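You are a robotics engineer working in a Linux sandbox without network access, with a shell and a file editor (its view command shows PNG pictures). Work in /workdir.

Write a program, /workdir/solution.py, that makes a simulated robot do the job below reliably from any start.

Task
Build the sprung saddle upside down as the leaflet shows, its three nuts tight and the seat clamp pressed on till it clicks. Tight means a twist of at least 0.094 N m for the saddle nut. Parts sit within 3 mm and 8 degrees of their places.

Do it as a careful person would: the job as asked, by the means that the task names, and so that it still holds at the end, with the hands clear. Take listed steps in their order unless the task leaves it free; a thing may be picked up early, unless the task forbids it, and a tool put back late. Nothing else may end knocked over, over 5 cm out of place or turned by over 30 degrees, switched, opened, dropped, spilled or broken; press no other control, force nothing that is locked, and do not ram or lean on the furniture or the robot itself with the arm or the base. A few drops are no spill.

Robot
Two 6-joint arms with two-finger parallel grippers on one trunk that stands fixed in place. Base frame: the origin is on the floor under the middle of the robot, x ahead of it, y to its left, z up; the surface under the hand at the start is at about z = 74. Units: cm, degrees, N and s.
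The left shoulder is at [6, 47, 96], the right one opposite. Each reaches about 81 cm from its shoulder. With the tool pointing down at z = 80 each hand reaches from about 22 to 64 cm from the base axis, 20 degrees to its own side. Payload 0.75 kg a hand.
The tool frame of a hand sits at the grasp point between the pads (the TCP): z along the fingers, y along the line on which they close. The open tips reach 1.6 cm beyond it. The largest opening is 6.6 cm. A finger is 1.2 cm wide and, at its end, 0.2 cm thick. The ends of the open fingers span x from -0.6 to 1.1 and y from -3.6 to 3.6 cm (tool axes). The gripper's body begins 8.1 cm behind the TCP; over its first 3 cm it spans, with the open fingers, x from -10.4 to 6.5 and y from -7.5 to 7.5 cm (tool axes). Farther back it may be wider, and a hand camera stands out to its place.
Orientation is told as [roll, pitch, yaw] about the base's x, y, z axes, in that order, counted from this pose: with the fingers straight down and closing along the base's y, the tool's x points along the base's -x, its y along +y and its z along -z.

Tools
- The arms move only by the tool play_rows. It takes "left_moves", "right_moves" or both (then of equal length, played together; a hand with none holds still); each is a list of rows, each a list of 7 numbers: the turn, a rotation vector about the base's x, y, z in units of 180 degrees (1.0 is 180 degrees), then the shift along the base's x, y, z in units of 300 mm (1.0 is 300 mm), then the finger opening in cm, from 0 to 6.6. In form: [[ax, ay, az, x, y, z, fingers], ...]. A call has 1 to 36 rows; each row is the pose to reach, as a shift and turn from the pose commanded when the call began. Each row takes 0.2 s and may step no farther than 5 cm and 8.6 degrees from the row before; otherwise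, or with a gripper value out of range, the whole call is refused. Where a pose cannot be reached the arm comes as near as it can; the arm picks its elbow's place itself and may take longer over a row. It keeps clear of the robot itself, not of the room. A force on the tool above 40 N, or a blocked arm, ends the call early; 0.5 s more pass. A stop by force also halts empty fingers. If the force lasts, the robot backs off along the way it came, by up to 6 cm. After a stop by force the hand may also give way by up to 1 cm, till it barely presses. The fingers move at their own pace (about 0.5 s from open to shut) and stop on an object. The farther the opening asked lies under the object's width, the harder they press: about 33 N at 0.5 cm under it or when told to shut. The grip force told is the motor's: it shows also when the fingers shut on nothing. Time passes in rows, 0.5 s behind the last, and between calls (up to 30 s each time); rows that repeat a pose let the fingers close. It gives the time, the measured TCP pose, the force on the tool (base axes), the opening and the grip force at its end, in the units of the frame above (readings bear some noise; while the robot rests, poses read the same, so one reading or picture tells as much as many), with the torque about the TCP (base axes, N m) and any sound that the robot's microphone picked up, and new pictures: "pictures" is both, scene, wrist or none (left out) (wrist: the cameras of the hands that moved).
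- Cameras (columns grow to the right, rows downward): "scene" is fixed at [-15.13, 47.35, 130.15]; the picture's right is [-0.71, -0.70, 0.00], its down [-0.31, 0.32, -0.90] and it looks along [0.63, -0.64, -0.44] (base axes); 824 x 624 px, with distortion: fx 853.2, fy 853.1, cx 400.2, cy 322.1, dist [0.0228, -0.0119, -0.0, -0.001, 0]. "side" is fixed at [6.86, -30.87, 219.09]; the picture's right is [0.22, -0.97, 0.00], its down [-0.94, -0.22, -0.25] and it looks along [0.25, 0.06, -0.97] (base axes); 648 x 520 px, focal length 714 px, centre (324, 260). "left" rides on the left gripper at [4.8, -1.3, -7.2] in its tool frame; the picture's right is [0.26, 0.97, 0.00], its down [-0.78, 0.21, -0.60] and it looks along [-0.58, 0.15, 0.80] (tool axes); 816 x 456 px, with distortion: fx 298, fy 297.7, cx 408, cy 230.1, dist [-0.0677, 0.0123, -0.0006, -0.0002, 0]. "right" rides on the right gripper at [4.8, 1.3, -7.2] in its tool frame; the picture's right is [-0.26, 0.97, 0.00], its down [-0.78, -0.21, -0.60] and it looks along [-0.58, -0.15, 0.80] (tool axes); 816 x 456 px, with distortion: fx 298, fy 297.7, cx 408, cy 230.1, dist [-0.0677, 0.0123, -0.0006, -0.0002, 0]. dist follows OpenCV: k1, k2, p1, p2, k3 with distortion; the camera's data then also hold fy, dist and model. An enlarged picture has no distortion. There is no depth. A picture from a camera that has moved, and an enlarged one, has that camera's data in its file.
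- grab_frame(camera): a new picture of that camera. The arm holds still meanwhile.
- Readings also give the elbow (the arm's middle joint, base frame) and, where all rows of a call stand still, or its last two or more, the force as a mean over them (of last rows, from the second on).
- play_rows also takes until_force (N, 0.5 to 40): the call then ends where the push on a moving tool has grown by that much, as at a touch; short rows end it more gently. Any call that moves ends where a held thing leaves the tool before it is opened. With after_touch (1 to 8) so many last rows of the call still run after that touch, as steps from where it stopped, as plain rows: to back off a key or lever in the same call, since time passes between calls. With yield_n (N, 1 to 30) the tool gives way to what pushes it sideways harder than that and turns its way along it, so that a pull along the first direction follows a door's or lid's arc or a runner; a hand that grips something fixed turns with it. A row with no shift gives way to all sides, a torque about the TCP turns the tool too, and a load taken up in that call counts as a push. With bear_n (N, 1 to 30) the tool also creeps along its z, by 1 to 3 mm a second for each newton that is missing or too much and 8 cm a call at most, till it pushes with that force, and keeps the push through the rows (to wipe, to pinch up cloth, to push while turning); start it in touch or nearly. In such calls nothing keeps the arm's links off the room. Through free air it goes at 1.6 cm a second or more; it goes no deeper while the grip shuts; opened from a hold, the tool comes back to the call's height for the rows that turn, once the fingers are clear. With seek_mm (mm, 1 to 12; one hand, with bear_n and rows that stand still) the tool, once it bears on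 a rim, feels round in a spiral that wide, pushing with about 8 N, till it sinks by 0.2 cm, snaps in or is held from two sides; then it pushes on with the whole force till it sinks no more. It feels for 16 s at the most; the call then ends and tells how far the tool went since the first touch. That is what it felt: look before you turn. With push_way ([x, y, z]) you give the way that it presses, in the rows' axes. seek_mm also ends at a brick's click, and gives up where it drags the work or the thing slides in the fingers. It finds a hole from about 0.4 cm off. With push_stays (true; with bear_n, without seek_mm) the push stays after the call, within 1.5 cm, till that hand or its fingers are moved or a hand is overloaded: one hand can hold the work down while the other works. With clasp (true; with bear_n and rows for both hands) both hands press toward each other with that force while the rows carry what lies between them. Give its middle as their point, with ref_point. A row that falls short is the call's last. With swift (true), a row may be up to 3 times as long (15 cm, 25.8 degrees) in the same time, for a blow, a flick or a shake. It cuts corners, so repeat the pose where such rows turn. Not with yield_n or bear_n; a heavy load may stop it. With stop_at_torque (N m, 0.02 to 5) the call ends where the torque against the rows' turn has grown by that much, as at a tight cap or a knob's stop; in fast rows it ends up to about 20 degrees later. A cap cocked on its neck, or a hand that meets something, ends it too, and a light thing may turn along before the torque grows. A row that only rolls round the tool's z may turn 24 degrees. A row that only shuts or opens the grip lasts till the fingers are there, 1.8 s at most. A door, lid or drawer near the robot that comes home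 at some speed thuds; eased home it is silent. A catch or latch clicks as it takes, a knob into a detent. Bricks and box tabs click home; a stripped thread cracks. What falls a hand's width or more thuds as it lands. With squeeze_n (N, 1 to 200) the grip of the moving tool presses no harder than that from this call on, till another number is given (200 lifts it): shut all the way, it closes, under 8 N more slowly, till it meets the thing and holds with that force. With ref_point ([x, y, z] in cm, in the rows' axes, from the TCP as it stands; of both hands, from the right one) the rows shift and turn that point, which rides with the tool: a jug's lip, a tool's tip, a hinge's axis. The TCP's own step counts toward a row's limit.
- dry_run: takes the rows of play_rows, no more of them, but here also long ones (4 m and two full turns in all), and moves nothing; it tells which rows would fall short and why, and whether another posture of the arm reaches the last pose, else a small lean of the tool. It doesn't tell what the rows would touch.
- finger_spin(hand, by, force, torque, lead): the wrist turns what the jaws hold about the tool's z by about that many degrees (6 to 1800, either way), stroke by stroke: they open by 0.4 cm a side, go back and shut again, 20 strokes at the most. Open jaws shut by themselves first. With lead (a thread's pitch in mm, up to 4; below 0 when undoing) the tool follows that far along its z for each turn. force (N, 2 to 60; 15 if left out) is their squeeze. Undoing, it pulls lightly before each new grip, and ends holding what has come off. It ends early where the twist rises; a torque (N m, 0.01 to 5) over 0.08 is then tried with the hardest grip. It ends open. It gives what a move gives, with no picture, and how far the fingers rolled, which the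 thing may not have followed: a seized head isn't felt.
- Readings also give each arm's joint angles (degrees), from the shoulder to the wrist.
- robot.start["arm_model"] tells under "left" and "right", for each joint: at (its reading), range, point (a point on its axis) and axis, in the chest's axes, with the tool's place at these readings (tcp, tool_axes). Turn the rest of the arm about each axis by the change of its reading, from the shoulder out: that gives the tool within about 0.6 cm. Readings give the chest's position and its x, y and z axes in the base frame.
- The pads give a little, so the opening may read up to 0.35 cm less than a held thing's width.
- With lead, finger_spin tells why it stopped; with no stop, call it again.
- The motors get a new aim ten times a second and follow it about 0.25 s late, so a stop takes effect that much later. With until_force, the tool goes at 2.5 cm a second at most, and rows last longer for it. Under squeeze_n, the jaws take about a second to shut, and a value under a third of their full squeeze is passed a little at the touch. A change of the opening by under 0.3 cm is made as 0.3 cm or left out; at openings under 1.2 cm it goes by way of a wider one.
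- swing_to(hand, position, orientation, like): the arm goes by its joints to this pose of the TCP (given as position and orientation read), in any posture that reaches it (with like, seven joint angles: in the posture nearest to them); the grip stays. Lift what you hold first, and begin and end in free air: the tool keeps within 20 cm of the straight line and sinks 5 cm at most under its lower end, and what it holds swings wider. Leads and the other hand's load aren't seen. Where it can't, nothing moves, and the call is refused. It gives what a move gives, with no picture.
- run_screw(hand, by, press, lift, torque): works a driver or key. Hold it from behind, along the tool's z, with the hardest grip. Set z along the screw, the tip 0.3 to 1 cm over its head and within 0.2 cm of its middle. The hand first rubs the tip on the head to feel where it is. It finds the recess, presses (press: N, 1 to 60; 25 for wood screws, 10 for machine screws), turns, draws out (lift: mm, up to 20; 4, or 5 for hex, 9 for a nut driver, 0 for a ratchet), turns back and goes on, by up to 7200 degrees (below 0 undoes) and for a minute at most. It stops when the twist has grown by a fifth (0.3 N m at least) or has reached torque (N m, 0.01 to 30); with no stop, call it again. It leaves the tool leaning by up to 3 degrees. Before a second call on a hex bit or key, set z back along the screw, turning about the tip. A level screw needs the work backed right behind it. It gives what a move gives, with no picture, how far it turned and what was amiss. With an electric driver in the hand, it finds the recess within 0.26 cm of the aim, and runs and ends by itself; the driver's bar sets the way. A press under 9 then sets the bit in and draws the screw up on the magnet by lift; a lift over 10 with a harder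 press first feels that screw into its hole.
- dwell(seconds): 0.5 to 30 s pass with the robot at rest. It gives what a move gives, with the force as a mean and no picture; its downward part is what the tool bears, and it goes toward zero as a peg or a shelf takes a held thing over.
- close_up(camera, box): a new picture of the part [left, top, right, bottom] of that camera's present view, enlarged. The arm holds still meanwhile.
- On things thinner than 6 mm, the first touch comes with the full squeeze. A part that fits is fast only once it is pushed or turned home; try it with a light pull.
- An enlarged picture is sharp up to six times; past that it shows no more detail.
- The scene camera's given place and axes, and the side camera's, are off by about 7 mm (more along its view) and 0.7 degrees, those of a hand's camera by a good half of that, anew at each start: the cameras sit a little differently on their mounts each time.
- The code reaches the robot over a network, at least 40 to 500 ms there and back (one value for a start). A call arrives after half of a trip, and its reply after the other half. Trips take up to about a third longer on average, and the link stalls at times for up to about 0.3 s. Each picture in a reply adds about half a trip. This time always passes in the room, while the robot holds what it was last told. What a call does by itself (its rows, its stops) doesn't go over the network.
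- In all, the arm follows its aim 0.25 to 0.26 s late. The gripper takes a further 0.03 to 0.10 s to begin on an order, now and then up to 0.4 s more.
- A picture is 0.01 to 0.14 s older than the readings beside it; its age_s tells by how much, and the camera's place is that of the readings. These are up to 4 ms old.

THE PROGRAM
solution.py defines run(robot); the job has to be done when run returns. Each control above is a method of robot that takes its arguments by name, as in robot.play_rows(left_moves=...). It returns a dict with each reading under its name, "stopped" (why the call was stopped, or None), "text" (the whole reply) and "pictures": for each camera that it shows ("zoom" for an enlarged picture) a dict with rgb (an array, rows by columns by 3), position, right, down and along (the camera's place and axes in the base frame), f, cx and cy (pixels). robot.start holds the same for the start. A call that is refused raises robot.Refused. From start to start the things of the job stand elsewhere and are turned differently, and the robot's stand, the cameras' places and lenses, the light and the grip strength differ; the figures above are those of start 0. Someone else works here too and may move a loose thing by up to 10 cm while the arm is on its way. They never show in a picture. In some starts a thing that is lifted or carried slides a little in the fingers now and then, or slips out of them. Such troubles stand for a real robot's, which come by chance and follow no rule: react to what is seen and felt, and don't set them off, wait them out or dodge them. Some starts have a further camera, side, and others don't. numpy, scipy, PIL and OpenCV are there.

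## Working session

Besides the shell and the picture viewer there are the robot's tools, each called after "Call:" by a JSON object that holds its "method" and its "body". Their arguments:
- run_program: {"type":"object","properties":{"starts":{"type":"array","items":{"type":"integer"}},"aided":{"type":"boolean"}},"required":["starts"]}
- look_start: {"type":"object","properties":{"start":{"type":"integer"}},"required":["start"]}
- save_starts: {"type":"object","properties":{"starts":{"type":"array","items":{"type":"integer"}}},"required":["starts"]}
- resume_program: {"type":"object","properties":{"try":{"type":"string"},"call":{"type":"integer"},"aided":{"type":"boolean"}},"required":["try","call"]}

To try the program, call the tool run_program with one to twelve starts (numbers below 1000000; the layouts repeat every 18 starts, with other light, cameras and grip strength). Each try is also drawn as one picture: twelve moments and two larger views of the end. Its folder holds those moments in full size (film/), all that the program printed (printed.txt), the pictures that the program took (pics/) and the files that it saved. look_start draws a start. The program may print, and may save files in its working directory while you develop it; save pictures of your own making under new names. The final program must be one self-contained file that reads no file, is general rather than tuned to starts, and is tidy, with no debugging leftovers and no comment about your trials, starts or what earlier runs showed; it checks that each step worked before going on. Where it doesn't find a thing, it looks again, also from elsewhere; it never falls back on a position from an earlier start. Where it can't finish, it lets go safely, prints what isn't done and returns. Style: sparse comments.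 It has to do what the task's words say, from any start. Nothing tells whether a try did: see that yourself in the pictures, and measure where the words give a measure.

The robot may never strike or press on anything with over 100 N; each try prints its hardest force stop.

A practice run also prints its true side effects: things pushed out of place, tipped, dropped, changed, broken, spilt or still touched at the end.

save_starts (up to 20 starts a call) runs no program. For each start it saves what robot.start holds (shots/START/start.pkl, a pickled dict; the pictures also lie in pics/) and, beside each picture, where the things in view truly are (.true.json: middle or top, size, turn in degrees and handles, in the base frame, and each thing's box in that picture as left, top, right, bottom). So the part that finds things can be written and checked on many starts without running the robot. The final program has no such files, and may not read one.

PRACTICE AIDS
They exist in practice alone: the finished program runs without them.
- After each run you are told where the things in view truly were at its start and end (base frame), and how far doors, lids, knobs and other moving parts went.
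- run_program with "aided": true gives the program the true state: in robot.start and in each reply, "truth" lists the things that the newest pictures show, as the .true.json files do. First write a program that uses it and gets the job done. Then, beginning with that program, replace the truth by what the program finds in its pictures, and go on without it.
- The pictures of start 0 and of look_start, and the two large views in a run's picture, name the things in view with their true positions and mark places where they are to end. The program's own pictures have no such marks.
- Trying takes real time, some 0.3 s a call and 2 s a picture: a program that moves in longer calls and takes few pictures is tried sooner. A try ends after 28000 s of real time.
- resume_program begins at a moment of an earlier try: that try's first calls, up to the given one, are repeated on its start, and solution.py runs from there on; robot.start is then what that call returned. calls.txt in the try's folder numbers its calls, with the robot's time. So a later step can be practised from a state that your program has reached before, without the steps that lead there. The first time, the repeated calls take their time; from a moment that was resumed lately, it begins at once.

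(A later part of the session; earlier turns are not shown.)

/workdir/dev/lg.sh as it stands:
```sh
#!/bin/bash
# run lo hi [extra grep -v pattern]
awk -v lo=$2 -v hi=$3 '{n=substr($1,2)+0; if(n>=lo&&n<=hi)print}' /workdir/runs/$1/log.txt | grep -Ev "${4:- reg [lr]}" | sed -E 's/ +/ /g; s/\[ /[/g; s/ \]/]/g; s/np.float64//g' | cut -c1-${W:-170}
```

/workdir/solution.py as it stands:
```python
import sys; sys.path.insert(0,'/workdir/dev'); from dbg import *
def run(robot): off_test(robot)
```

Call:
{"method": "run_program", "body": {"starts": [0,1,2,4], "aided": true}}

```text
start 0: the program ran to its end; ended at 310 s after 170 calls; force stops 0; side effects: sad nut2 is still touched; picture: runs/035_start0/film.png
truly, at the start (base frame, cm): spring cushion middle [56.8, 17.6, 74.4], turned 20.0 degrees; coil spring middle [37.9, 12.9, 76.5], turned 81.0 degrees; saddle washer middle [41.0, 7.0, 75.8], turned -90.0 degrees; spring cushion middle [46.1, -0.2, 75.3], turned 178.0 degrees; coil spring middle [53.6, -2.2, 77.4], turned -112.0 degrees; saddle washer middle [41.0, 1.5, 75.8], turned -90.0 degrees; nose spacer middle [29.6, 1.1, 76.4], turned 64.0 degrees; rail frame middle [43.1, -55.3, 75.2], turned -15.0 degrees; saddle nut middle [34.0, 7.0, 76.0], turned -90.0 degrees; saddle nut middle [34.0, 1.5, 76.0], turned -90.0 degrees; saddle nut middle [34.0, -4.0, 76.0], turned -90.0 degrees; seat clamp middle [38.4, -37.5, 76.3], turned 100.0 degrees; saddle top middle [44.1, -21.0, 80.5], turned -90.0 degrees; saddle board middle [44.5, -22.0, 76.4], turned -90.0 degrees
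truly, at the end (base frame, cm): spring cushion middle [56.8, 17.6, 74.4], turned 20.0 degrees; coil spring middle [37.9, 12.9, 76.5], turned 81.0 degrees; saddle washer middle [41.0, 7.0, 75.8], turned -90.0 degrees; spring cushion middle [46.1, -0.2, 75.3], turned 178.0 degrees; coil spring middle [53.6, -2.2, 77.4], turned -112.0 degrees; saddle washer middle [41.0, 1.5, 75.8], turned -90.0 degrees; nose spacer middle [29.6, 1.1, 76.4], turned 64.0 degrees; rail frame middle [43.1, -55.3, 75.2], turned -15.0 degrees; saddle nut middle [34.0, 7.0, 76.0], turned -90.0 degrees; saddle nut middle [34.0, 1.5, 76.0], turned -90.0 degrees; saddle nut middle [51.9, -15.5, 86.0], turned 35.0 degrees; seat clamp middle [38.5, -37.7, 76.4], turned 100.0 degrees; saddle top middle [44.2, -21.1, 80.5], turned -92.0 degrees; saddle board middle [44.5, -22.0, 76.4], turned -90.0 degrees; saddle leaflet middle [75.2, -13.7, 87.3], turned -82.0 degrees
[83 163s] >> injected
[101 187s] >> the nut is not seen on its stud
[113 201s] >> the nut has come off its stud
[170 310s] >> OUTCOME second stroke reached

start 1: the program ran to its end; ended at 281 s after 173 calls; force stops 0; side effects: sad nut2 is still touched; picture: runs/035_start1/film.png
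truly, at the start (base frame, cm): spring cushion middle [27.0, 22.2, 74.4], turned -61.0 degrees; coil spring middle [60.2, 12.3, 75.7], turned 89.0 degrees; saddle washer middle [36.0, 12.0, 75.8], turned -90.0 degrees; spring cushion middle [36.6, -0.3, 75.3], turned -68.0 degrees; coil spring middle [46.6, 0.6, 77.4], turned 21.0 degrees; saddle washer middle [36.0, 6.5, 75.8], turned -90.0 degrees; nose spacer middle [37.5, -28.9, 76.4], turned 139.0 degrees; rail frame middle [39.5, -46.4, 75.3], turned 128.0 degrees; saddle nut middle [29.0, 12.0, 76.0], turned -90.0 degrees; saddle nut middle [29.0, 6.5, 76.0], turned -90.0 degrees; saddle nut middle [29.0, 1.0, 76.0], turned -90.0 degrees; seat clamp middle [29.5, -29.5, 76.6], turned -90.0 degrees; saddle top middle [39.1, -16.0, 80.5], turned -90.0 degrees; saddle board middle [39.5, -17.0, 76.4], turned -90.0 degrees; saddle leaflet middle [68.8, -13.9, 87.3], turned -92.0 degrees
truly, at the end (base frame, cm): spring cushion middle [27.0, 22.2, 74.4], turned -61.0 degrees; coil spring middle [60.2, 12.3, 75.7], turned 89.0 degrees; saddle washer middle [36.0, 12.0, 75.8], turned -90.0 degrees; spring cushion middle [36.6, -0.3, 75.3], turned -68.0 degrees; coil spring middle [46.6, 0.6, 77.4], turned 21.0 degrees; saddle washer middle [36.0, 6.5, 75.8], turned -90.0 degrees; nose spacer middle [37.5, -28.9, 76.4], turned 139.0 degrees; rail frame middle [39.5, -46.4, 75.3], turned 128.0 degrees; saddle nut middle [29.0, 12.0, 76.0], turned -90.0 degrees; saddle nut middle [29.0, 6.5, 76.0], turned -90.0 degrees; saddle nut middle [47.3, -21.2, 86.1], turned -88.0 degrees; seat clamp middle [29.5, -29.5, 76.6], turned -90.0 degrees; saddle top middle [39.5, -15.8, 80.5], turned -87.0 degrees; saddle board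 middle [39.5, -17.0, 76.4], turned -90.0 degrees; saddle leaflet middle [68.8, -13.9, 87.3], turned -92.0 degrees
[87 161s] >> injected
[105 180s] >> the nut is not seen on its stud
[118 198s] >> the nut has come off its stud
[173 281s] >> OUTCOME second stroke reached

start 2: the program ran to its end; ended at 284 s after 177 calls; force stops 0; side effects: sad nut2 is still touched; picture: runs/035_start2/film.png
truly, at the start (base frame, cm): spring cushion middle [47.8, 25.6, 74.4], turned -10.0 degrees; coil spring middle [49.3, 19.4, 77.4], turned 103.0 degrees; saddle washer middle [41.0, 17.0, 75.8], turned -90.0 degrees; spring cushion middle [48.6, 6.9, 75.3], turned 32.0 degrees; coil spring middle [55.7, 8.7, 77.4], turned -90.0 degrees; saddle washer middle [41.0, 11.5, 75.8], turned -90.0 degrees; nose spacer middle [30.7, 7.3, 76.4], turned 20.0 degrees; rail frame middle [49.3, -40.6, 74.9], turned 10.0 degrees; saddle nut middle [34.0, 17.0, 76.0], turned -90.0 degrees; saddle nut middle [34.0, 11.5, 76.0], turned -90.0 degrees; saddle nut middle [34.0, 6.0, 76.0], turned -90.0 degrees; seat clamp middle [30.6, -29.1, 76.4], turned -51.0 degrees; saddle top middle [44.1, -11.0, 80.5], turned -90.0 degrees; saddle board middle [44.5, -12.0, 76.4], turned -90.0 degrees; saddle leaflet middle [73.8, -12.4, 87.3], turned -96.0 degrees
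truly, at the end (base frame, cm): spring cushion middle [47.8, 25.6, 74.4], turned -10.0 degrees; coil spring middle [49.3, 19.4, 77.4], turned 103.0 degrees; saddle washer middle [41.0, 17.0, 75.8], turned -90.0 degrees; spring cushion middle [48.6, 6.9, 75.3], turned 32.0 degrees; coil spring middle [55.7, 8.7, 77.4], turned -90.0 degrees; saddle washer middle [41.0, 11.5, 75.8], turned -90.0 degrees; nose spacer middle [30.7, 7.3, 76.4], turned 20.0 degrees; rail frame middle [49.3, -40.6, 74.9], turned 10.0 degrees; saddle nut middle [34.0, 17.0, 76.0], turned -90.0 degrees; saddle nut middle [34.0, 11.5, 76.0], turned -90.0 degrees; saddle nut middle [35.3, -11.0, 83.0], turned -129.0 degrees; seat clamp middle [30.6, -29.1, 76.4], turned -51.0 degrees; saddle board middle [44.5, -12.0, 76.4], turned -90.0 degrees; saddle top middle [43.7, -11.0, 80.5], turned -90.0 degrees; saddle leaflet middle [73.8, -12.4, 87.3], turned -96.0 degrees
[93 167s] >> injected
[111 188s] >> the nut is not seen on its stud
[123 200s] >> the nut has come off its stud
[177 284s] >> OUTCOME second stroke reached

start 4: the program ran to its end; ended at 310 s after 181 calls; force stops 0; side effects: sad nut2 is still touched; picture: runs/035_start4/film.png
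truly, at the start (base frame, cm): spring cushion middle [52.5, 14.2, 75.3], turned 118.0 degrees; coil spring middle [32.0, 23.9, 76.5], turned -108.0 degrees; saddle washer middle [36.0, 12.0, 75.8], turned -90.0 degrees; spring cushion middle [40.4, -1.8, 75.3], turned -21.0 degrees; coil spring middle [50.7, 5.2, 77.4], turned 113.0 degrees; saddle washer middle [36.0, 6.5, 75.8], turned -90.0 degrees; nose spacer middle [22.6, 6.4, 75.0], turned 93.0 degrees; rail frame middle [39.4, -49.5, 75.3], turned -93.0 degrees; saddle nut middle [29.0, 12.0, 76.0], turned -90.0 degrees; saddle nut middle [29.0, 6.5, 76.0], turned -90.0 degrees; saddle nut middle [29.0, 1.0, 76.0], turned -90.0 degrees; seat clamp middle [29.8, -34.9, 76.3], turned -144.0 degrees; saddle top middle [39.1, -16.0, 80.5], turned -90.0 degrees; saddle board middle [39.5, -17.0, 76.4], turned -90.0 degrees; saddle leaflet middle [69.2, -11.3, 87.3], turned -95.0 degrees
truly, at the end (base frame, cm): spring cushion middle [52.5, 14.2, 75.3], turned 118.0 degrees; coil spring middle [32.0, 23.9, 76.5], turned -108.0 degrees; saddle washer middle [36.0, 12.0, 75.8], turned -90.0 degrees; spring cushion middle [40.4, -1.8, 75.3], turned -21.0 degrees; coil spring middle [50.7, 5.2, 77.4], turned 113.0 degrees; saddle washer middle [36.0, 6.5, 75.8], turned -90.0 degrees; nose spacer middle [22.6, 6.4, 75.0], turned 93.0 degrees; rail frame middle [39.4, -49.6, 75.3], turned -93.0 degrees; saddle nut middle [29.0, 12.0, 76.0], turned -90.0 degrees; saddle nut middle [29.0, 6.5, 76.0], turned -90.0 degrees; saddle nut middle [47.0, -21.8, 85.9], turned -28.0 degrees; seat clamp middle [30.0, -34.8, 76.4], turned -144.0 degrees; saddle top middle [39.4, -16.0, 80.5], turned -90.0 degrees; saddle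 board middle [39.5, -17.0, 76.4], turned -90.0 degrees; saddle leaflet middle [69.2, -11.3, 87.3], turned -95.0 degrees
[81 151s] >> injected
[99 172s] >> the nut is not seen on its stud
[112 193s] >> the nut has come off its stud
[123 210s] >> the nut cannot be brought from where it is
[181 310s] >> OUTCOME second stroke reached
```

```bash
cd /workdir; W=190 dev/lg.sh 035_start4 96 181 ' reg [lr]|settled|aim |wriggled'
```

```text
[99 172s] nut 0.08 behind None nut [7.2 -4.86 86.07] yaw 13 tilt 0.0 err [1.5 -1.06 7.27] yaw -135.0 tilt 0
[99 172s] >> the nut is not seen on its stud
[99 172s] recover
[105 179s] nut 0.06 behind None nut [7.21 -4.83 86.07] yaw 13 tilt 0.0 err [1.51 -1.03 7.27] yaw -135.0 tilt 0
[108 182s] nut 0.07 behind None nut [7.2 -4.83 86.07] yaw 13 tilt 0.0 err [1.5 -1.03 7.27] yaw -135.0 tilt 0
[112 193s] nut 0.08 behind None nut [7.2 -4.86 86.07] yaw 13 tilt 0.0 err [1.5 -1.06 7.27] yaw -135.0 tilt 0
[112 193s] >> the nut has come off its stud
[112 193s] recover
[115 198s] survey ['right'] [-5.8 -17.86] [20.2 8.14] 99 4
[123 210s] find_parts cpu 1.9 missing [] leaflet (array([29.93, 5.52]), -5)
[123 210s] found nut [5.78 -3.79 78.88] yaw -169 tilt 14.6 err [0.08 0.01 0.08] yaw -135.0 tilt 0
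[123 210s] doubtful 0
[123 210s] >> the nut cannot be brought from where it is
[123 210s] recover
[126 216s] survey ['right'] [-7.22 -16.79] [18.78 9.21] 99 4
[134 228s] find_parts cpu 1.9 missing [] leaflet (array([29.93, 5.52]), -5)
[134 228s] found nut [5.73 -3.81 78.82] yaw 15 tilt 0.0 err [0.03 -0.01 0.02] yaw -135.0 tilt 0
[134 228s] doubtful 0
[136 228s] pick right nut [5.73 -3.81 78.82] yaw 15 tilt 0.0 err [0.03 -0.01 0.02] yaw -135.0 tilt 0 lean 12 q [38. 33. 93. -11. 51. 92.]
[139 238s] sight 0.78 sight nut [5.74 -3.78 78.84] yaw 75 tilt 0.2 err [0.04 0.02 0.04] yaw -135.0 tilt 0
[150 254s] grip 0.69 open 1.22 at [0.62 -0. 1.53] nut [5.77 -3.68 81.96] yaw -45 tilt 0.3 err [-0.03 0.02 0.06] yaw -135.0 tilt 0
[154 258s] grip 0.69 open 1.22 at [0.63 -0. 1.5] nut [7.32 -4.79 88.35] yaw 15 tilt 0.2 err [-0.08 0.01 0.05] yaw -75.0 tilt 1
[157 261s] grip 0.69 open 1.22 at [0.62 -0.01 1.52] nut [7.6 -4.67 87.26] yaw 14 tilt 0.2 err [-0. 0.03 0.06] yaw -75.0 tilt 1
[163 272s] grip 0.71 open 1.22 at [0.62 -0. 1.52] nut [7.54 -4.67 86.11] yaw 14 tilt 0.4 err [-0.06 0.03 0.01] yaw -76.0 tilt 0
[167 276s] seat 0.83 off 0.06 nut [7.55 -4.67 86.1] yaw 14 tilt 0.5 err [-0.05 0.03 0.] yaw -76.0 tilt 0 saddle [0.28 0.] 1.03
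[170 283s] nut 0.79 behind 0.4 nut [7.56 -4.7 86.05] yaw 14 tilt 0.0 err [-0.04 0. -0.05] yaw -76.0 tilt 0
[174 299s] stroke 313 twist 0.04 open 1.26
[179 305s] nut 0.8 behind 0.7 nut [7.44 -4.78 85.96] yaw 122 tilt 0.0 err [-0.06 0.02 0.06] yaw -28.0 tilt 0
[181 310s] >> OUTCOME second stroke reached
[181 310s] END cpu 40
```

```bash
cd /workdir; sed -n 1,40p src/i_steps.py; sed -n '/def find_nut(/,/def grip_nut/p' src/i_steps.py
```

```text
# ---------------------------------------------------------------- the steps

class Job(Worker):
    def persist(self, action, tries):
        for attempt in range(tries):
            try:
                if attempt:
                    self.recover()
                return action(attempt)
            except FAULTS + (self.robot.Refused,) as trouble:
                print(trouble)
                last = trouble
        raise Trouble(last)

    def install(self, seat):
        part = None

        def go_on(attempt):
            nonlocal part
            if part in self.site.parts:
                self.find_nut_anew(part, seat)
            else:
                part = self.check_seat(self.mount(seat, regrip=attempt % 4 == 3), seat)
            if seat.kind is NUT:
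                self.tighten(part, seat)

        self.persist(go_on, 20 if seat.kind is NUT else 14)

    def bring(self, seat, regrip):
        """Takes a part, by way of other places if need be, and carries it to over its seat."""
        kind, arm = seat.kind, self.working
        if regrip and arm and arm.held:
            self.set_down(arm)
        for _ in range(5):
            if not (arm and arm.held):
                self.search()
            T = shifted(self.site.saddle @ seat.T, max(kind.release, 0) * Z)
            goal = stand = Stand(self.arms, self.site.relief(arm and arm.held), kind, T, seat.turns, seat.drop + 1,
    def find_nut(self, arm, nut, seat):
        """Measures a nut on its stud, and tells by how many degrees it is behind its believed turn."""
        site = self.site
        whole, close = site.look(arm, nut, 2.4)
        believed = pose((*carry(site.saddle, seat.T[:3, 3])[:2], nut.place[2]), nut.T[:3, :3])
        postures = [pose(believed[:3, 3]) @ spin(Z, yaw_of(believed) + behind) for behind in range(0, 60, 10)]

        def fit_from(T, roughly_first):
            nut.T = T
            if roughly_first:
                site.refit(nut, [whole], (0.5, 0.5, 10), (0.15, 0.15, 0.1), (6, 3))
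            return site.refit(nut, [close], (0.5, 0.5, 10), 0.1, (14, 8, 5, 3)), nut.T

        tries = [fit_from(T, True) for T in postures[::2]]
        if max(map(score_of, tries)) < 0.55:
            close.screens, steps = close.fingers, np.arange(-0.6, 0.61, 0.04)
            found = best_places([Scan(close, 4)], NUT.shape, postures, grid(steps, steps, [0]), 80)
            tries += [fit_from(T, False) for _, T in found[:3]]
        score, T = max(tries, key=score_of)
        if score < 0.4:
            nut.T = believed
            raise Trouble("the nut is not seen on its stud")
        nut.T = pose(T[:3, 3]) @ spin(Z, yaw_of(T))
        return (yaw_of(T) - yaw_of(believed) + 10) % 60 - 10

    def find_nut_anew(self, nut, seat):
        """Looks from other places whether a nut is still on its stud."""
        for _ in range(3):
            self.look_round(self.working, nut.place[None], 100, 1, register=False)
            with contextlib.suppress(Trouble):
                return self.find_nut(self.working, nut, seat)
        self.lose(nut, "has come off its stud")

    def grip_nut(self, arm, hand, leeway, squeeze):
```

```bash
cd /workdir && cat dev/build.sh && dev/build.sh && wc -l solution.py && awk 'length>120' solution.py | head && python -c "import solution; print('ok')" && grep -n "open(\|pickle\|truth\|np.load\|imwrite\|imread" solution.py | head -20
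```

```text
#!/bin/bash
cat /workdir/src/*.py > /workdir/solution.py; python -m py_compile /workdir/solution.py && wc -l /workdir/solution.py
2063 /workdir/solution.py
2063 solution.py
ok
```

Call:
{"method": "run_program", "body": {"starts": [1008,1010,1011,1012,1013,1017,1018,1019,1020,1022,1023,1025], "aided": false}}

```text
start 1008: the program ran to its end; ended at 1332 s after 885 calls; force stops 0; side effects: none; picture: runs/036_start1008/film.png
truly, at the start (base frame, cm): spring cushion middle [56.8, 17.6, 74.4], turned 20.0 degrees; coil spring middle [37.9, 12.9, 76.5], turned 81.0 degrees; saddle washer middle [41.0, 7.0, 75.8], turned -90.0 degrees; spring cushion middle [46.1, -0.2, 75.3], turned 178.0 degrees; coil spring middle [53.6, -2.2, 77.4], turned -112.0 degrees; saddle washer middle [41.0, 1.5, 75.8], turned -90.0 degrees; nose spacer middle [29.6, 1.1, 76.4], turned 64.0 degrees; rail frame middle [43.1, -55.3, 75.2], turned -15.0 degrees; saddle nut middle [34.0, 7.0, 76.0], turned -90.0 degrees; saddle nut middle [34.0, 1.5, 76.0], turned -90.0 degrees; saddle nut middle [34.0, -4.0, 76.0], turned -90.0 degrees; seat clamp middle [38.4, -37.5, 76.3], turned 100.0 degrees; saddle top middle [44.1, -21.0, 80.5], turned -90.0 degrees; saddle board middle [44.5, -22.0, 76.4], turned -90.0 degrees
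truly, at the end (base frame, cm): spring cushion middle [51.1, -15.2, 78.9], turned -57.0 degrees; coil spring middle [51.1, -15.2, 81.8], turned 94.0 degrees; saddle washer middle [51.1, -15.2, 84.9], turned -122.0 degrees; spring cushion middle [51.0, -26.8, 78.9], turned 164.0 degrees; coil spring middle [51.0, -26.8, 81.8], turned -112.0 degrees; saddle washer middle [51.0, -26.8, 84.9], turned -94.0 degrees; nose spacer middle [35.0, -20.9, 80.0], turned 79.0 degrees; rail frame middle [43.1, -20.9, 83.2], turned -91.0 degrees; saddle nut middle [35.1, -20.9, 82.3], turned -133.0 degrees; saddle nut middle [51.0, -26.8, 85.3], turned -146.0 degrees; saddle nut middle [51.1, -15.2, 85.3], turned 11.0 degrees; seat clamp middle [43.7, -20.9, 85.7], turned -92.0 degrees; saddle board middle [44.3, -22.0, 76.4], turned -90.0 degrees; saddle top middle [43.5, -21.0, 80.5], turned -90.0 degrees
done: cushion on the right stud
done: cushion on the left stud
done: spring on the right stud
done: spring on the left stud
done: spacer on the nose stud
done: rail frame
done: washer on the right stud
done: washer on the left stud
the nut did not go on
nut on the left stud: tightened with 0.22 N m
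done: nut on the left stud
nut on the right stud: tightened with 0.22 N m
done: nut on the right stud
nut on the nose stud: tightened with 0.24 N m
done: nut on the nose stud
done: seat clamp

start 1010: the program ran to its end; ended at 1441 s after 993 calls; force stops 0; side effects: none; picture: runs/036_start1010/film.png
truly, at the start (base frame, cm): spring cushion middle [47.8, 25.6, 74.4], turned -10.0 degrees; coil spring middle [49.3, 19.4, 77.4], turned 103.0 degrees; saddle washer middle [41.0, 17.0, 75.8], turned -90.0 degrees; spring cushion middle [48.6, 6.9, 75.3], turned 32.0 degrees; coil spring middle [55.7, 8.7, 77.4], turned -90.0 degrees; saddle washer middle [41.0, 11.5, 75.8], turned -90.0 degrees; nose spacer middle [30.7, 7.3, 76.4], turned 20.0 degrees; rail frame middle [49.3, -40.6, 74.9], turned 10.0 degrees; saddle nut middle [34.0, 17.0, 76.0], turned -90.0 degrees; saddle nut middle [34.0, 11.5, 76.0], turned -90.0 degrees; saddle nut middle [34.0, 6.0, 76.0], turned -90.0 degrees; seat clamp middle [30.6, -29.1, 76.4], turned -51.0 degrees; saddle top middle [44.1, -11.0, 80.5], turned -90.0 degrees; saddle board middle [44.5, -12.0, 76.4], turned -90.0 degrees; saddle leaflet middle [73.8, -12.4, 87.3], turned -96.0 degrees
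truly, at the end (base frame, cm): spring cushion middle [52.2, -5.7, 78.9], turned 61.0 degrees; coil spring middle [51.6, -17.3, 81.8], turned 38.0 degrees; saddle washer middle [52.3, -5.7, 84.9], turned 169.0 degrees; spring cushion middle [51.6, -17.3, 78.9], turned -31.0 degrees; coil spring middle [52.2, -5.7, 81.8], turned -124.0 degrees; saddle washer middle [51.6, -17.3, 84.9], turned -139.0 degrees; nose spacer middle [35.9, -10.6, 80.0], turned 3.0 degrees; rail frame middle [44.0, -11.0, 83.2], turned -93.0 degrees; saddle nut middle [36.0, -10.6, 82.3], turned 61.0 degrees; saddle nut middle [51.6, -17.3, 85.3], turned -151.0 degrees; saddle nut middle [52.2, -5.7, 85.3], turned -151.0 degrees; seat clamp middle [44.6, -11.1, 85.7], turned -93.0 degrees
done: cushion on the right stud
done: cushion on the left stud
done: spring on the right stud
done: spring on the left stud
done: spacer on the nose stud
done: rail frame
done: washer on the right stud
done: washer on the left stud
nut on the left stud: tightened with 0.19 N m
done: nut on the left stud
nut on the right stud: tightened with 0.23 N m
done: nut on the right stud
nut on the nose stud: tightened with 0.24 N m
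done: nut on the nose stud
done: seat clamp

start 1011: the program ran to its end; ended at 2410 s after 1440 calls; force stops 0; side effects: none; picture: runs/036_start1011/film.png
truly, at the start (base frame, cm): spring cushion middle [39.6, 32.3, 74.4], turned 131.0 degrees; coil spring middle [55.3, 33.4, 76.5], turned -68.0 degrees; saddle washer middle [41.0, 22.0, 75.8], turned -90.0 degrees; spring cushion middle [50.4, 11.5, 75.3], turned 103.0 degrees; coil spring middle [56.1, 8.9, 77.4], turned 86.0 degrees; saddle washer middle [41.0, 16.5, 75.8], turned -90.0 degrees; nose spacer middle [27.5, 19.1, 75.0], turned -90.0 degrees; rail frame middle [41.2, -35.9, 75.4], turned -118.0 degrees; saddle nut middle [34.0, 22.0, 76.0], turned -90.0 degrees; saddle nut middle [34.0, 16.5, 76.0], turned -90.0 degrees; saddle nut middle [34.0, 11.0, 76.0], turned -90.0 degrees; seat clamp middle [32.1, -20.6, 76.3], turned 29.0 degrees; saddle top middle [44.1, -6.0, 80.5], turned -90.0 degrees; saddle board middle [44.5, -7.0, 76.4], turned -90.0 degrees; saddle leaflet middle [74.3, 0.5, 87.3], turned -98.0 degrees
truly, at the end (base frame, cm): spring cushion middle [51.2, -11.9, 78.9], turned -141.0 degrees; coil spring middle [51.2, -11.9, 81.8], turned -142.0 degrees; saddle washer middle [51.2, -11.9, 84.9], turned -121.0 degrees; spring cushion middle [51.2, -0.3, 78.9], turned 134.0 degrees; coil spring middle [51.2, -0.3, 81.8], turned 86.0 degrees; saddle washer middle [51.2, -0.4, 84.9], turned -25.0 degrees; nose spacer middle [35.2, -6.1, 80.0], turned -117.0 degrees; rail frame middle [43.2, -6.1, 83.2], turned -90.0 degrees; saddle nut middle [35.2, -6.2, 82.3], turned -89.0 degrees; saddle nut middle [51.2, -11.9, 85.3], turned -101.0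 degrees; saddle nut middle [51.2, -0.3, 85.3], turned -166.0 degrees; seat clamp middle [43.8, -6.1, 85.7], turned -90.0 degrees
the cushion did not go on
done: cushion on the right stud
done: cushion on the left stud
done: spring on the right stud
done: spring on the left stud
done: spacer on the nose stud
the rail frame did not go on
the rail frame did not go on
done: rail frame
done: washer on the right stud
done: washer on the left stud
the left arm stopped in row 2 (left hand): the held thing left the tool; the commanded pose is now the measured one
nut on the left stud: tightened with 0.17 N m
done: nut on the left stud
the nut did not go on
nut on the right stud: tightened with 0.23 N m
done: nut on the right stud
nut on the nose stud: tightened with 0.26 N m
done: nut on the nose stud
done: seat clamp

start 1012: the program ran to its end; ended at 1510 s after 942 calls; force stops 0; side effects: none; picture: runs/036_start1012/film.png
truly, at the start (base frame, cm): spring cushion middle [52.5, 14.2, 75.3], turned 118.0 degrees; coil spring middle [32.0, 23.9, 76.5], turned -108.0 degrees; saddle washer middle [36.0, 12.0, 75.8], turned -90.0 degrees; spring cushion middle [40.4, -1.8, 75.3], turned -21.0 degrees; coil spring middle [50.7, 5.2, 77.4], turned 113.0 degrees; saddle washer middle [36.0, 6.5, 75.8], turned -90.0 degrees; nose spacer middle [22.6, 6.4, 75.0], turned 93.0 degrees; rail frame middle [39.4, -49.5, 75.3], turned -93.0 degrees; saddle nut middle [29.0, 12.0, 76.0], turned -90.0 degrees; saddle nut middle [29.0, 6.5, 76.0], turned -90.0 degrees; saddle nut middle [29.0, 1.0, 76.0], turned -90.0 degrees; seat clamp middle [29.8, -34.9, 76.3], turned -144.0 degrees; saddle top middle [39.1, -16.0, 80.5], turned -90.0 degrees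; saddle board middle [39.5, -17.0, 76.4], turned -90.0 degrees
truly, at the end (base frame, cm): spring cushion middle [46.1, -10.4, 78.9], turned 88.0 degrees; coil spring middle [46.1, -10.4, 81.8], turned -93.0 degrees; saddle washer middle [46.1, -10.4, 84.9], turned -138.0 degrees; spring cushion middle [46.2, -22.0, 78.9], turned -50.0 degrees; coil spring middle [46.1, -22.0, 81.8], turned 39.0 degrees; saddle washer middle [46.1, -22.0, 84.9], turned -138.0 degrees; nose spacer middle [30.1, -16.3, 80.0], turned -33.0 degrees; rail frame middle [38.1, -16.2, 83.2], turned -90.0 degrees; saddle nut middle [30.1, -16.3, 82.3], turned 164.0 degrees; saddle nut middle [46.2, -22.0, 85.3], turned -162.0 degrees; saddle nut middle [46.1, -10.4, 85.3], turned -169.0 degrees; seat clamp middle [38.7, -16.2, 85.7], turned -90.0 degrees
done: cushion on the right stud
done: cushion on the left stud
done: spring on the right stud
done: spring on the left stud
done: spacer on the nose stud
done: rail frame
done: washer on the right stud
done: washer on the left stud
nut on the left stud: tightened with 0.23 N m
done: nut on the left stud
nut on the right stud: tightened with 0.25 N m
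done: nut on the right stud
nut on the nose stud: tightened with 0.21 N m
done: nut on the nose stud
done: seat clamp

start 1013: the program ran to its end; ended at 1384 s after 921 calls; force stops 0; side effects: none; picture: runs/036_start1013/film.png
truly, at the start (base frame, cm): spring cushion middle [45.5, 14.3, 74.4], turned 61.0 degrees; coil spring middle [58.4, 15.5, 75.7], turned 1.0 degrees; saddle washer middle [41.0, 7.0, 75.8], turned -90.0 degrees; spring cushion middle [43.7, -7.4, 75.3], turned 169.0 degrees; coil spring middle [55.2, -6.5, 77.4], turned -71.0 degrees; saddle washer middle [41.0, 1.5, 75.8], turned -90.0 degrees; nose spacer middle [28.0, -4.4, 75.0], turned -88.0 degrees; rail frame middle [45.0, -56.3, 74.9], turned -11.0 degrees; saddle nut middle [34.0, 7.0, 76.0], turned -90.0 degrees; saddle nut middle [34.0, 1.5, 76.0], turned -90.0 degrees; saddle nut middle [34.0, -4.0, 76.0], turned -90.0 degrees; seat clamp middle [30.6, -37.6, 76.4], turned -134.0 degrees; saddle top middle [44.1, -21.0, 80.5], turned -90.0 degrees; saddle board middle [44.5, -22.0, 76.4], turned -90.0 degrees; saddle leaflet middle [74.3, -13.2, 87.3], turned -85.0 degrees
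truly, at the end (base frame, cm): spring cushion middle [50.8, -15.5, 78.9], turned 15.0 degrees; coil spring middle [50.8, -15.6, 81.8], turned -162.0 degrees; saddle washer middle [50.8, -15.5, 84.9], turned -146.0 degrees; spring cushion middle [50.8, -27.1, 78.9], turned 140.0 degrees; coil spring middle [50.8, -27.1, 81.8], turned 168.0 degrees; saddle washer middle [50.7, -27.1, 84.9], turned -124.0 degrees; nose spacer middle [34.8, -21.3, 80.0], turned -115.0 degrees; rail frame middle [42.8, -21.3, 83.2], turned -90.0 degrees; saddle nut middle [34.8, -21.3, 82.3], turned -160.0 degrees; saddle nut middle [50.8, -27.1, 85.3], turned -176.0 degrees; saddle nut middle [50.8, -15.5, 85.3], turned -170.0 degrees; seat clamp middle [43.4, -21.3, 85.7], turned -91.0 degrees; saddle board middle [43.8, -22.4, 76.4], turned -90.0 degrees; saddle top middle [43.2, -21.3, 80.5], turned -90.0 degrees
done: cushion on the right stud
done: cushion on the left stud
done: spring on the right stud
done: spring on the left stud
done: spacer on the nose stud
done: rail frame
done: washer on the right stud
done: washer on the left stud
nut on the left stud: tightened with 0.22 N m
done: nut on the left stud
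nut on the right stud: tightened with 0.23 N m
done: nut on the right stud
nut on the nose stud: tightened with 0.24 N m
done: nut on the nose stud
done: seat clamp

start 1017: the program ran to its end; ended at 1512 s after 923 calls; force stops 0; side effects: none; picture: runs/036_start1017/film.png
truly, at the start (base frame, cm): spring cushion middle [57.0, 17.6, 74.4], turned -76.0 degrees; coil spring middle [41.4, 21.1, 75.7], turned -179.0 degrees; saddle washer middle [41.0, 12.0, 75.8], turned -90.0 degrees; spring cushion middle [54.8, 9.5, 75.3], turned 161.0 degrees; coil spring middle [53.6, 3.3, 77.4], turned -15.0 degrees; saddle washer middle [41.0, 6.5, 75.8], turned -90.0 degrees; nose spacer middle [43.2, -1.7, 76.4], turned -117.0 degrees; rail frame middle [44.1, -44.9, 75.1], turned -170.0 degrees; saddle nut middle [34.0, 12.0, 76.0], turned -90.0 degrees; saddle nut middle [34.0, 6.5, 76.0], turned -90.0 degrees; saddle nut middle [34.0, 1.0, 76.0], turned -90.0 degrees; seat clamp middle [32.2, -36.2, 76.3], turned 98.0 degrees; saddle top middle [44.1, -16.0, 80.5], turned -90.0 degrees; saddle board middle [44.5, -17.0, 76.4], turned -90.0 degrees; saddle leaflet middle [73.6, -10.2, 87.3], turned -90.0 degrees
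truly, at the end (base frame, cm): spring cushion middle [51.0, -21.9, 78.9], turned -90.0 degrees; coil spring middle [51.2, -10.3, 81.8], turned -6.0 degrees; saddle washer middle [51.1, -10.3, 84.9], turned -136.0 degrees; spring cushion middle [51.2, -10.3, 78.9], turned 129.0 degrees; coil spring middle [51.0, -21.9, 81.8], turned -73.0 degrees; saddle washer middle [50.9, -21.9, 84.9], turned -138.0 degrees; nose spacer middle [35.1, -15.8, 80.0], turned -119.0 degrees; rail frame middle [43.0, -16.0, 83.2], turned -91.0 degrees; saddle nut middle [35.1, -15.9, 82.3], turned -177.0 degrees; saddle nut middle [51.0, -21.9, 85.3], turned 141.0 degrees; saddle nut middle [51.2, -10.3, 85.3], turned -55.0 degrees; seat clamp middle [43.6, -16.0, 85.7], turned -91.0 degrees
done: cushion on the right stud
done: cushion on the left stud
done: spring on the right stud
done: spring on the left stud
done: spacer on the nose stud
done: rail frame
done: washer on the right stud
done: washer on the left stud
nut on the left stud: tightened with 0.22 N m
done: nut on the left stud
nut on the right stud: tightened with 0.24 N m
done: nut on the right stud
nut on the nose stud: tightened with 0.24 N m
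done: nut on the nose stud
done: seat clamp

start 1018: the program ran to its end; ended at 1511 s after 958 calls; force stops 0; side effects: none; picture: runs/036_start1018/film.png
truly, at the start (base frame, cm): spring cushion middle [45.9, 12.7, 75.3], turned -52.0 degrees; coil spring middle [38.2, 23.6, 76.5], turned 162.0 degrees; saddle washer middle [36.0, 12.0, 75.8], turned -90.0 degrees; spring cushion middle [43.7, -1.4, 75.3], turned 26.0 degrees; coil spring middle [51.0, 1.1, 77.4], turned 136.0 degrees; saddle washer middle [36.0, 6.5, 75.8], turned -90.0 degrees; nose spacer middle [26.4, -3.6, 76.4], turned -107.0 degrees; rail frame middle [43.3, -49.6, 74.9], turned -8.0 degrees; saddle nut middle [29.0, 12.0, 76.0], turned -90.0 degrees; saddle nut middle [29.0, 6.5, 76.0], turned -90.0 degrees; saddle nut middle [29.0, 1.0, 76.0], turned -90.0 degrees; seat clamp middle [30.3, -38.4, 76.3], turned -115.0 degrees; saddle top middle [39.1, -16.0, 80.5], turned -90.0 degrees; saddle board middle [39.5, -17.0, 76.4], turned -90.0 degrees; saddle leaflet middle [66.8, -5.6, 87.3], turned -91.0 degrees
truly, at the end (base frame, cm): spring cushion middle [47.2, -10.5, 78.9], turned -80.0 degrees; coil spring middle [47.3, -10.5, 81.8], turned -111.0 degrees; saddle washer middle [47.2, -10.5, 84.9], turned -95.0 degrees; spring cushion middle [46.9, -22.1, 78.9], turned -6.0 degrees; coil spring middle [46.9, -22.0, 81.8], turned 165.0 degrees; saddle washer middle [46.9, -22.1, 84.9], turned -123.0 degrees; nose spacer middle [31.1, -15.8, 80.0], turned -94.0 degrees; rail frame middle [39.1, -16.0, 83.2], turned -92.0 degrees; saddle nut middle [31.1, -15.9, 82.3], turned -66.0 degrees; saddle nut middle [47.0, -22.1, 85.3], turned -129.0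 degrees; saddle nut middle [47.3, -10.5, 85.3], turned -137.0 degrees; seat clamp middle [39.7, -16.0, 85.7], turned 88.0 degrees
done: cushion on the right stud
the cushion did not go on
done: cushion on the left stud
done: spring on the right stud
done: spring on the left stud
done: spacer on the nose stud
done: rail frame
done: washer on the right stud
done: washer on the left stud
nut on the left stud: tightened with 0.21 N m
done: nut on the left stud
nut on the right stud: tightened with 0.25 N m
done: nut on the right stud
nut on the nose stud: tightened with 0.25 N m
done: nut on the nose stud
the seat clamp lies otherwise than it seemed
the seat clamp did not go on
the seat clamp did not go on
the seat clamp did not go on
done: seat clamp

start 1019: the program ran to its end; ended at 1813 s after 1179 calls; force stops 0; side effects: none; picture: runs/036_start1019/film.png
truly, at the start (base frame, cm): spring cushion middle [53.0, 16.5, 75.3], turned -90.0 degrees; coil spring middle [58.2, 22.9, 76.5], turned 77.0 degrees; saddle washer middle [46.0, 17.0, 75.8], turned -90.0 degrees; spring cushion middle [52.2, 3.9, 75.3], turned 2.0 degrees; coil spring middle [59.7, 10.2, 77.4], turned 31.0 degrees; saddle washer middle [46.0, 11.5, 75.8], turned -90.0 degrees; nose spacer middle [32.4, -16.8, 75.0], turned 90.0 degrees; rail frame middle [47.6, -44.1, 75.2], turned -7.0 degrees; saddle nut middle [39.0, 17.0, 76.0], turned -90.0 degrees; saddle nut middle [39.0, 11.5, 76.0], turned -90.0 degrees; saddle nut middle [39.0, 6.0, 76.0], turned -90.0 degrees; seat clamp middle [39.5, -24.5, 76.6], turned -90.0 degrees; saddle board middle [49.5, -12.0, 76.4], turned -90.0 degrees; saddle top middle [49.1, -11.0, 80.5], turned -90.0 degrees
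truly, at the end (base frame, cm): spring cushion middle [56.6, -5.7, 78.9], turned -82.0 degrees; coil spring middle [56.4, -17.3, 81.8], turned 15.0 degrees; saddle washer middle [56.7, -5.7, 84.9], turned -3.0 degrees; spring cushion middle [56.4, -17.3, 78.9], turned 45.0 degrees; coil spring middle [56.6, -5.7, 81.8], turned -15.0 degrees; saddle washer middle [56.4, -17.3, 84.9], turned -80.0 degrees; nose spacer middle [40.5, -11.2, 80.0], turned -149.0 degrees; rail frame middle [48.5, -11.3, 83.2], turned -91.0 degrees; saddle nut middle [40.5, -11.2, 82.3], turned 119.0 degrees; saddle nut middle [56.4, -17.3, 85.3], turned -147.0 degrees; saddle nut middle [56.6, -5.7, 85.3], turned -143.0 degrees; seat clamp middle [49.1, -11.4, 85.7], turned -92.0 degrees
done: cushion on the right stud
done: cushion on the left stud
done: spring on the right stud
done: spring on the left stud
done: spacer on the nose stud
done: rail frame
done: washer on the right stud
done: washer on the left stud
nut on the left stud: tightened with 0.19 N m
done: nut on the left stud
nut on the right stud: tightened with 0.21 N m
done: nut on the right stud
nut on the nose stud: tightened with 0.26 N m
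done: nut on the nose stud
done: seat clamp

start 1020: the program ran to its end; ended at 1409 s after 888 calls; force stops 0; side effects: none; picture: runs/036_start1020/film.png
truly, at the start (base frame, cm): spring cushion middle [47.9, 17.8, 74.4], turned 123.0 degrees; coil spring middle [38.2, 15.5, 76.5], turned -168.0 degrees; saddle washer middle [41.0, 7.0, 75.8], turned -90.0 degrees; spring cushion middle [42.6, -7.3, 75.3], turned -17.0 degrees; coil spring middle [55.1, 0.4, 77.4], turned 83.0 degrees; saddle washer middle [41.0, 1.5, 75.8], turned -90.0 degrees; nose spacer middle [31.8, -7.2, 76.4], turned 12.0 degrees; rail frame middle [49.2, -51.5, 75.4], turned -87.0 degrees; saddle nut middle [34.0, 7.0, 76.0], turned -90.0 degrees; saddle nut middle [34.0, 1.5, 76.0], turned -90.0 degrees; saddle nut middle [34.0, -4.0, 76.0], turned -90.0 degrees; seat clamp middle [31.4, -40.2, 76.3], turned 112.0 degrees; saddle top middle [44.1, -21.0, 80.5], turned -90.0 degrees; saddle board middle [44.5, -22.0, 76.4], turned -90.0 degrees; saddle leaflet middle [74.8, -13.6, 87.3], turned -80.0 degrees
truly, at the end (base frame, cm): spring cushion middle [51.8, -15.6, 78.9], turned 55.0 degrees; coil spring middle [51.8, -15.6, 81.8], turned 131.0 degrees; saddle washer middle [51.8, -15.6, 84.9], turned -135.0 degrees; spring cushion middle [51.5, -27.2, 78.9], turned -48.0 degrees; coil spring middle [51.5, -27.2, 81.8], turned -9.0 degrees; saddle washer middle [51.5, -27.1, 84.9], turned -124.0 degrees; nose spacer middle [35.6, -21.0, 80.0], turned 11.0 degrees; rail frame middle [43.7, -21.2, 83.2], turned -92.0 degrees; saddle nut middle [35.7, -21.0, 82.3], turned -165.0 degrees; saddle nut middle [51.6, -27.2, 85.3], turned 142.0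 degrees; saddle nut middle [51.8, -15.6, 85.3], turned -166.0 degrees; seat clamp middle [44.3, -21.2, 85.7], turned -92.0 degrees; saddle board middle [44.4, -22.1, 76.4], turned -90.0 degrees; saddle top middle [44.1, -21.2, 80.5], turned -91.0 degrees
done: cushion on the right stud
the cushion lies otherwise than it seemed
done: cushion on the left stud
done: spring on the right stud
done: spring on the left stud
done: spacer on the nose stud
done: rail frame
done: washer on the right stud
done: washer on the left stud
nut on the left stud: tightened with 0.24 N m
done: nut on the left stud
nut on the right stud: tightened with 0.24 N m
done: nut on the right stud
nut on the nose stud: tightened with 0.25 N m
done: nut on the nose stud
done: seat clamp

start 1022: the program ran to its end; ended at 1653 s after 981 calls; force stops 0; side effects: none; picture: runs/036_start1022/film.png
truly, at the start (base frame, cm): spring cushion middle [59.9, 19.2, 75.2], turned -94.0 degrees; coil spring middle [35.0, 27.7, 76.5], turned -85.0 degrees; saddle washer middle [41.0, 17.0, 75.8], turned -90.0 degrees; spring cushion middle [45.4, 10.8, 75.3], turned 2.0 degrees; coil spring middle [55.7, 8.7, 77.4], turned -90.0 degrees; saddle washer middle [41.0, 11.5, 75.8], turned -90.0 degrees; nose spacer middle [27.0, 1.7, 75.0], turned 89.0 degrees; rail frame middle [44.0, -42.6, 75.6], turned 74.0 degrees; saddle nut middle [34.0, 17.0, 76.0], turned -90.0 degrees; saddle nut middle [34.0, 11.5, 76.0], turned -90.0 degrees; saddle nut middle [34.0, 6.0, 76.0], turned -90.0 degrees; seat clamp middle [34.5, -24.5, 76.6], turned -90.0 degrees; saddle top middle [44.1, -11.0, 80.5], turned -90.0 degrees; saddle board middle [44.5, -12.0, 76.4], turned -90.0 degrees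; saddle leaflet middle [71.5, -10.5, 87.3], turned -90.0 degrees
truly, at the end (base frame, cm): spring cushion middle [51.7, -5.7, 78.9], turned -141.0 degrees; coil spring middle [51.7, -17.2, 81.8], turned 171.0 degrees; saddle washer middle [51.8, -5.6, 84.9], turned 168.0 degrees; spring cushion middle [51.7, -17.2, 78.9], turned -28.0 degrees; coil spring middle [51.8, -5.6, 81.8], turned -136.0 degrees; saddle washer middle [51.6, -17.2, 84.9], turned -100.0 degrees; nose spacer middle [35.7, -11.3, 80.0], turned -95.0 degrees; rail frame middle [43.7, -11.4, 83.2], turned -91.0 degrees; saddle nut middle [35.7, -11.3, 82.3], turned 96.0 degrees; saddle nut middle [51.7, -17.2, 85.3], turned -146.0 degrees; saddle nut middle [51.8, -5.6, 85.3], turned -135.0 degrees; seat clamp middle [44.3, -11.4, 85.7], turned -91.0 degrees
done: cushion on the right stud
done: cushion on the left stud
done: spring on the right stud
done: spring on the left stud
done: spacer on the nose stud
done: rail frame
done: washer on the right stud
done: washer on the left stud
nut on the left stud: tightened with 0.24 N m
done: nut on the left stud
nut on the right stud: tightened with 0.21 N m
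done: nut on the right stud
nut on the nose stud: tightened with 0.24 N m
done: nut on the nose stud
done: seat clamp

start 1023: the program ran to its end; ended at 1363 s after 903 calls; force stops 0; side effects: none; picture: runs/036_start1023/film.png
truly, at the start (base frame, cm): spring cushion middle [51.2, 13.4, 75.3], turned 70.0 degrees; coil spring middle [47.5, 24.8, 76.5], turned -156.0 degrees; saddle washer middle [36.0, 12.0, 75.8], turned -90.0 degrees; spring cushion middle [41.7, 3.7, 75.3], turned 1.0 degrees; coil spring middle [50.2, -0.1, 77.4], turned -166.0 degrees; saddle washer middle [36.0, 6.5, 75.8], turned -90.0 degrees; nose spacer middle [32.3, 1.0, 76.4], turned -113.0 degrees; rail frame middle [43.4, -50.8, 74.9], turned -12.0 degrees; saddle nut middle [29.0, 12.0, 76.0], turned -90.0 degrees; saddle nut middle [29.0, 6.5, 76.0], turned -90.0 degrees; saddle nut middle [29.0, 1.0, 76.0], turned -90.0 degrees; seat clamp middle [29.5, -29.5, 76.6], turned -90.0 degrees; saddle top middle [39.1, -16.0, 80.5], turned -90.0 degrees; saddle board middle [39.5, -17.0, 76.4], turned -90.0 degrees
truly, at the end (base frame, cm): spring cushion middle [46.1, -22.4, 78.9], turned 8.0 degrees; coil spring middle [46.0, -10.8, 81.8], turned 172.0 degrees; saddle washer middle [46.1, -10.8, 84.9], turned -107.0 degrees; spring cushion middle [46.0, -10.8, 78.9], turned -11.0 degrees; coil spring middle [46.0, -22.4, 81.8], turned -119.0 degrees; saddle washer middle [46.0, -22.4, 84.9], turned -123.0 degrees; nose spacer middle [30.0, -16.6, 80.0], turned -84.0 degrees; rail frame middle [38.1, -16.6, 83.2], turned -90.0 degrees; saddle nut middle [30.1, -16.6, 82.3], turned -101.0 degrees; saddle nut middle [46.1, -22.4, 85.3],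 turned -145.0 degrees; saddle nut middle [46.1, -10.8, 85.3], turned -169.0 degrees; seat clamp middle [38.7, -16.6, 85.7], turned -90.0 degrees; saddle top middle [38.5, -16.6, 80.5], turned -90.0 degrees
it cannot be seen how the cushion sits in the fingers
the right arm stopped in row 6 (right hand): the held thing left the tool; the commanded pose is now the measured one
done: cushion on the right stud
done: cushion on the left stud
done: spring on the right stud
done: spring on the left stud
done: spacer on the nose stud
done: rail frame
done: washer on the right stud
done: washer on the left stud
nut on the left stud: tightened with 0.22 N m
done: nut on the left stud
nut on the right stud: tightened with 0.21 N m
done: nut on the right stud
nut on the nose stud: tightened with 0.24 N m
done: nut on the nose stud
done: seat clamp

start 1025: the program ran to its end; ended at 1555 s after 1071 calls; force stops 0; side effects: none; picture: runs/036_start1025/film.png
truly, at the start (base frame, cm): spring cushion middle [58.2, 16.6, 75.3], turned -90.0 degrees; coil spring middle [32.4, 25.0, 76.5], turned 29.0 degrees; saddle washer middle [41.0, 17.0, 75.8], turned -90.0 degrees; spring cushion middle [46.3, 6.3, 75.3], turned -25.0 degrees; coil spring middle [58.0, 3.4, 77.4], turned 141.0 degrees; saddle washer middle [41.0, 11.5, 75.8], turned -90.0 degrees; nose spacer middle [27.4, 13.7, 75.0], turned 85.0 degrees; rail frame middle [39.4, -40.7, 75.4], turned -64.0 degrees; saddle nut middle [34.0, 17.0, 76.0], turned -90.0 degrees; saddle nut middle [34.0, 11.5, 76.0], turned -90.0 degrees; saddle nut middle [34.0, 6.0, 76.0], turned -90.0 degrees; seat clamp middle [34.5, -24.5, 76.6], turned -90.0 degrees; saddle top middle [44.1, -11.0, 80.5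], turned -90.0 degrees; saddle board middle [44.5, -12.0, 76.4], turned -90.0 degrees; saddle leaflet middle [74.3, -12.0, 87.3], turned -88.0 degrees
truly, at the end (base frame, cm): spring cushion middle [51.9, -5.6, 78.9], turned -61.0 degrees; coil spring middle [51.7, -17.2, 81.8], turned -75.0 degrees; saddle washer middle [51.9, -5.6, 84.9], turned -4.0 degrees; spring cushion middle [51.7, -17.1, 78.9], turned -71.0 degrees; coil spring middle [52.0, -5.6, 81.8], turned 155.0 degrees; saddle washer middle [51.7, -17.1, 84.9], turned -141.0 degrees; nose spacer middle [35.8, -11.0, 80.0], turned -74.0 degrees; rail frame middle [43.9, -11.2, 83.2], turned -91.0 degrees; saddle nut middle [35.9, -11.1, 82.3], turned -44.0 degrees; saddle nut middle [51.8, -17.2, 85.3], turned 152.0 degrees; saddle nut middle [52.0, -5.6, 85.3], turned -151.0 degrees; seat clamp middle [44.5, -11.2, 85.7], turned -92.0 degrees
done: cushion on the right stud
done: cushion on the left stud
done: spring on the right stud
done: spring on the left stud
done: spacer on the nose stud
done: rail frame
done: washer on the right stud
done: washer on the left stud
the right hand does not get to its place
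nut on the left stud: tightened with 0.23 N m
done: nut on the left stud
nut on the right stud: tightened with 0.23 N m
done: nut on the right stud
the nut did not go on
nut on the nose stud: tightened with 0.24 N m
done: nut on the nose stud
the seat clamp did not go on
done: seat clamp
```

```bash
cd /workdir && cp solution.py dev/solution_final_v9.py && ls runs/036_start1011 && ls runs/036_start1011/film | head -20 && tail -5 runs/036_start1011/calls.txt
```

```text
calls.txt
film
film.png
pics
printed.txt
solution.py
00_0s.png
01_54s.png
02_129s.png
03_234s.png
04_361s.png
05_556s.png
06_815s.png
07_1003s.png
08_1235s.png
09_1600s.png
10_1976s.png
11_2410s.png
1436 2400.7 s close_up
1437 2402.9 s play_rows
1438 2404.4 s play_rows
1439 2405.4 s swing_to
1440 2410.0 s play_rows
```

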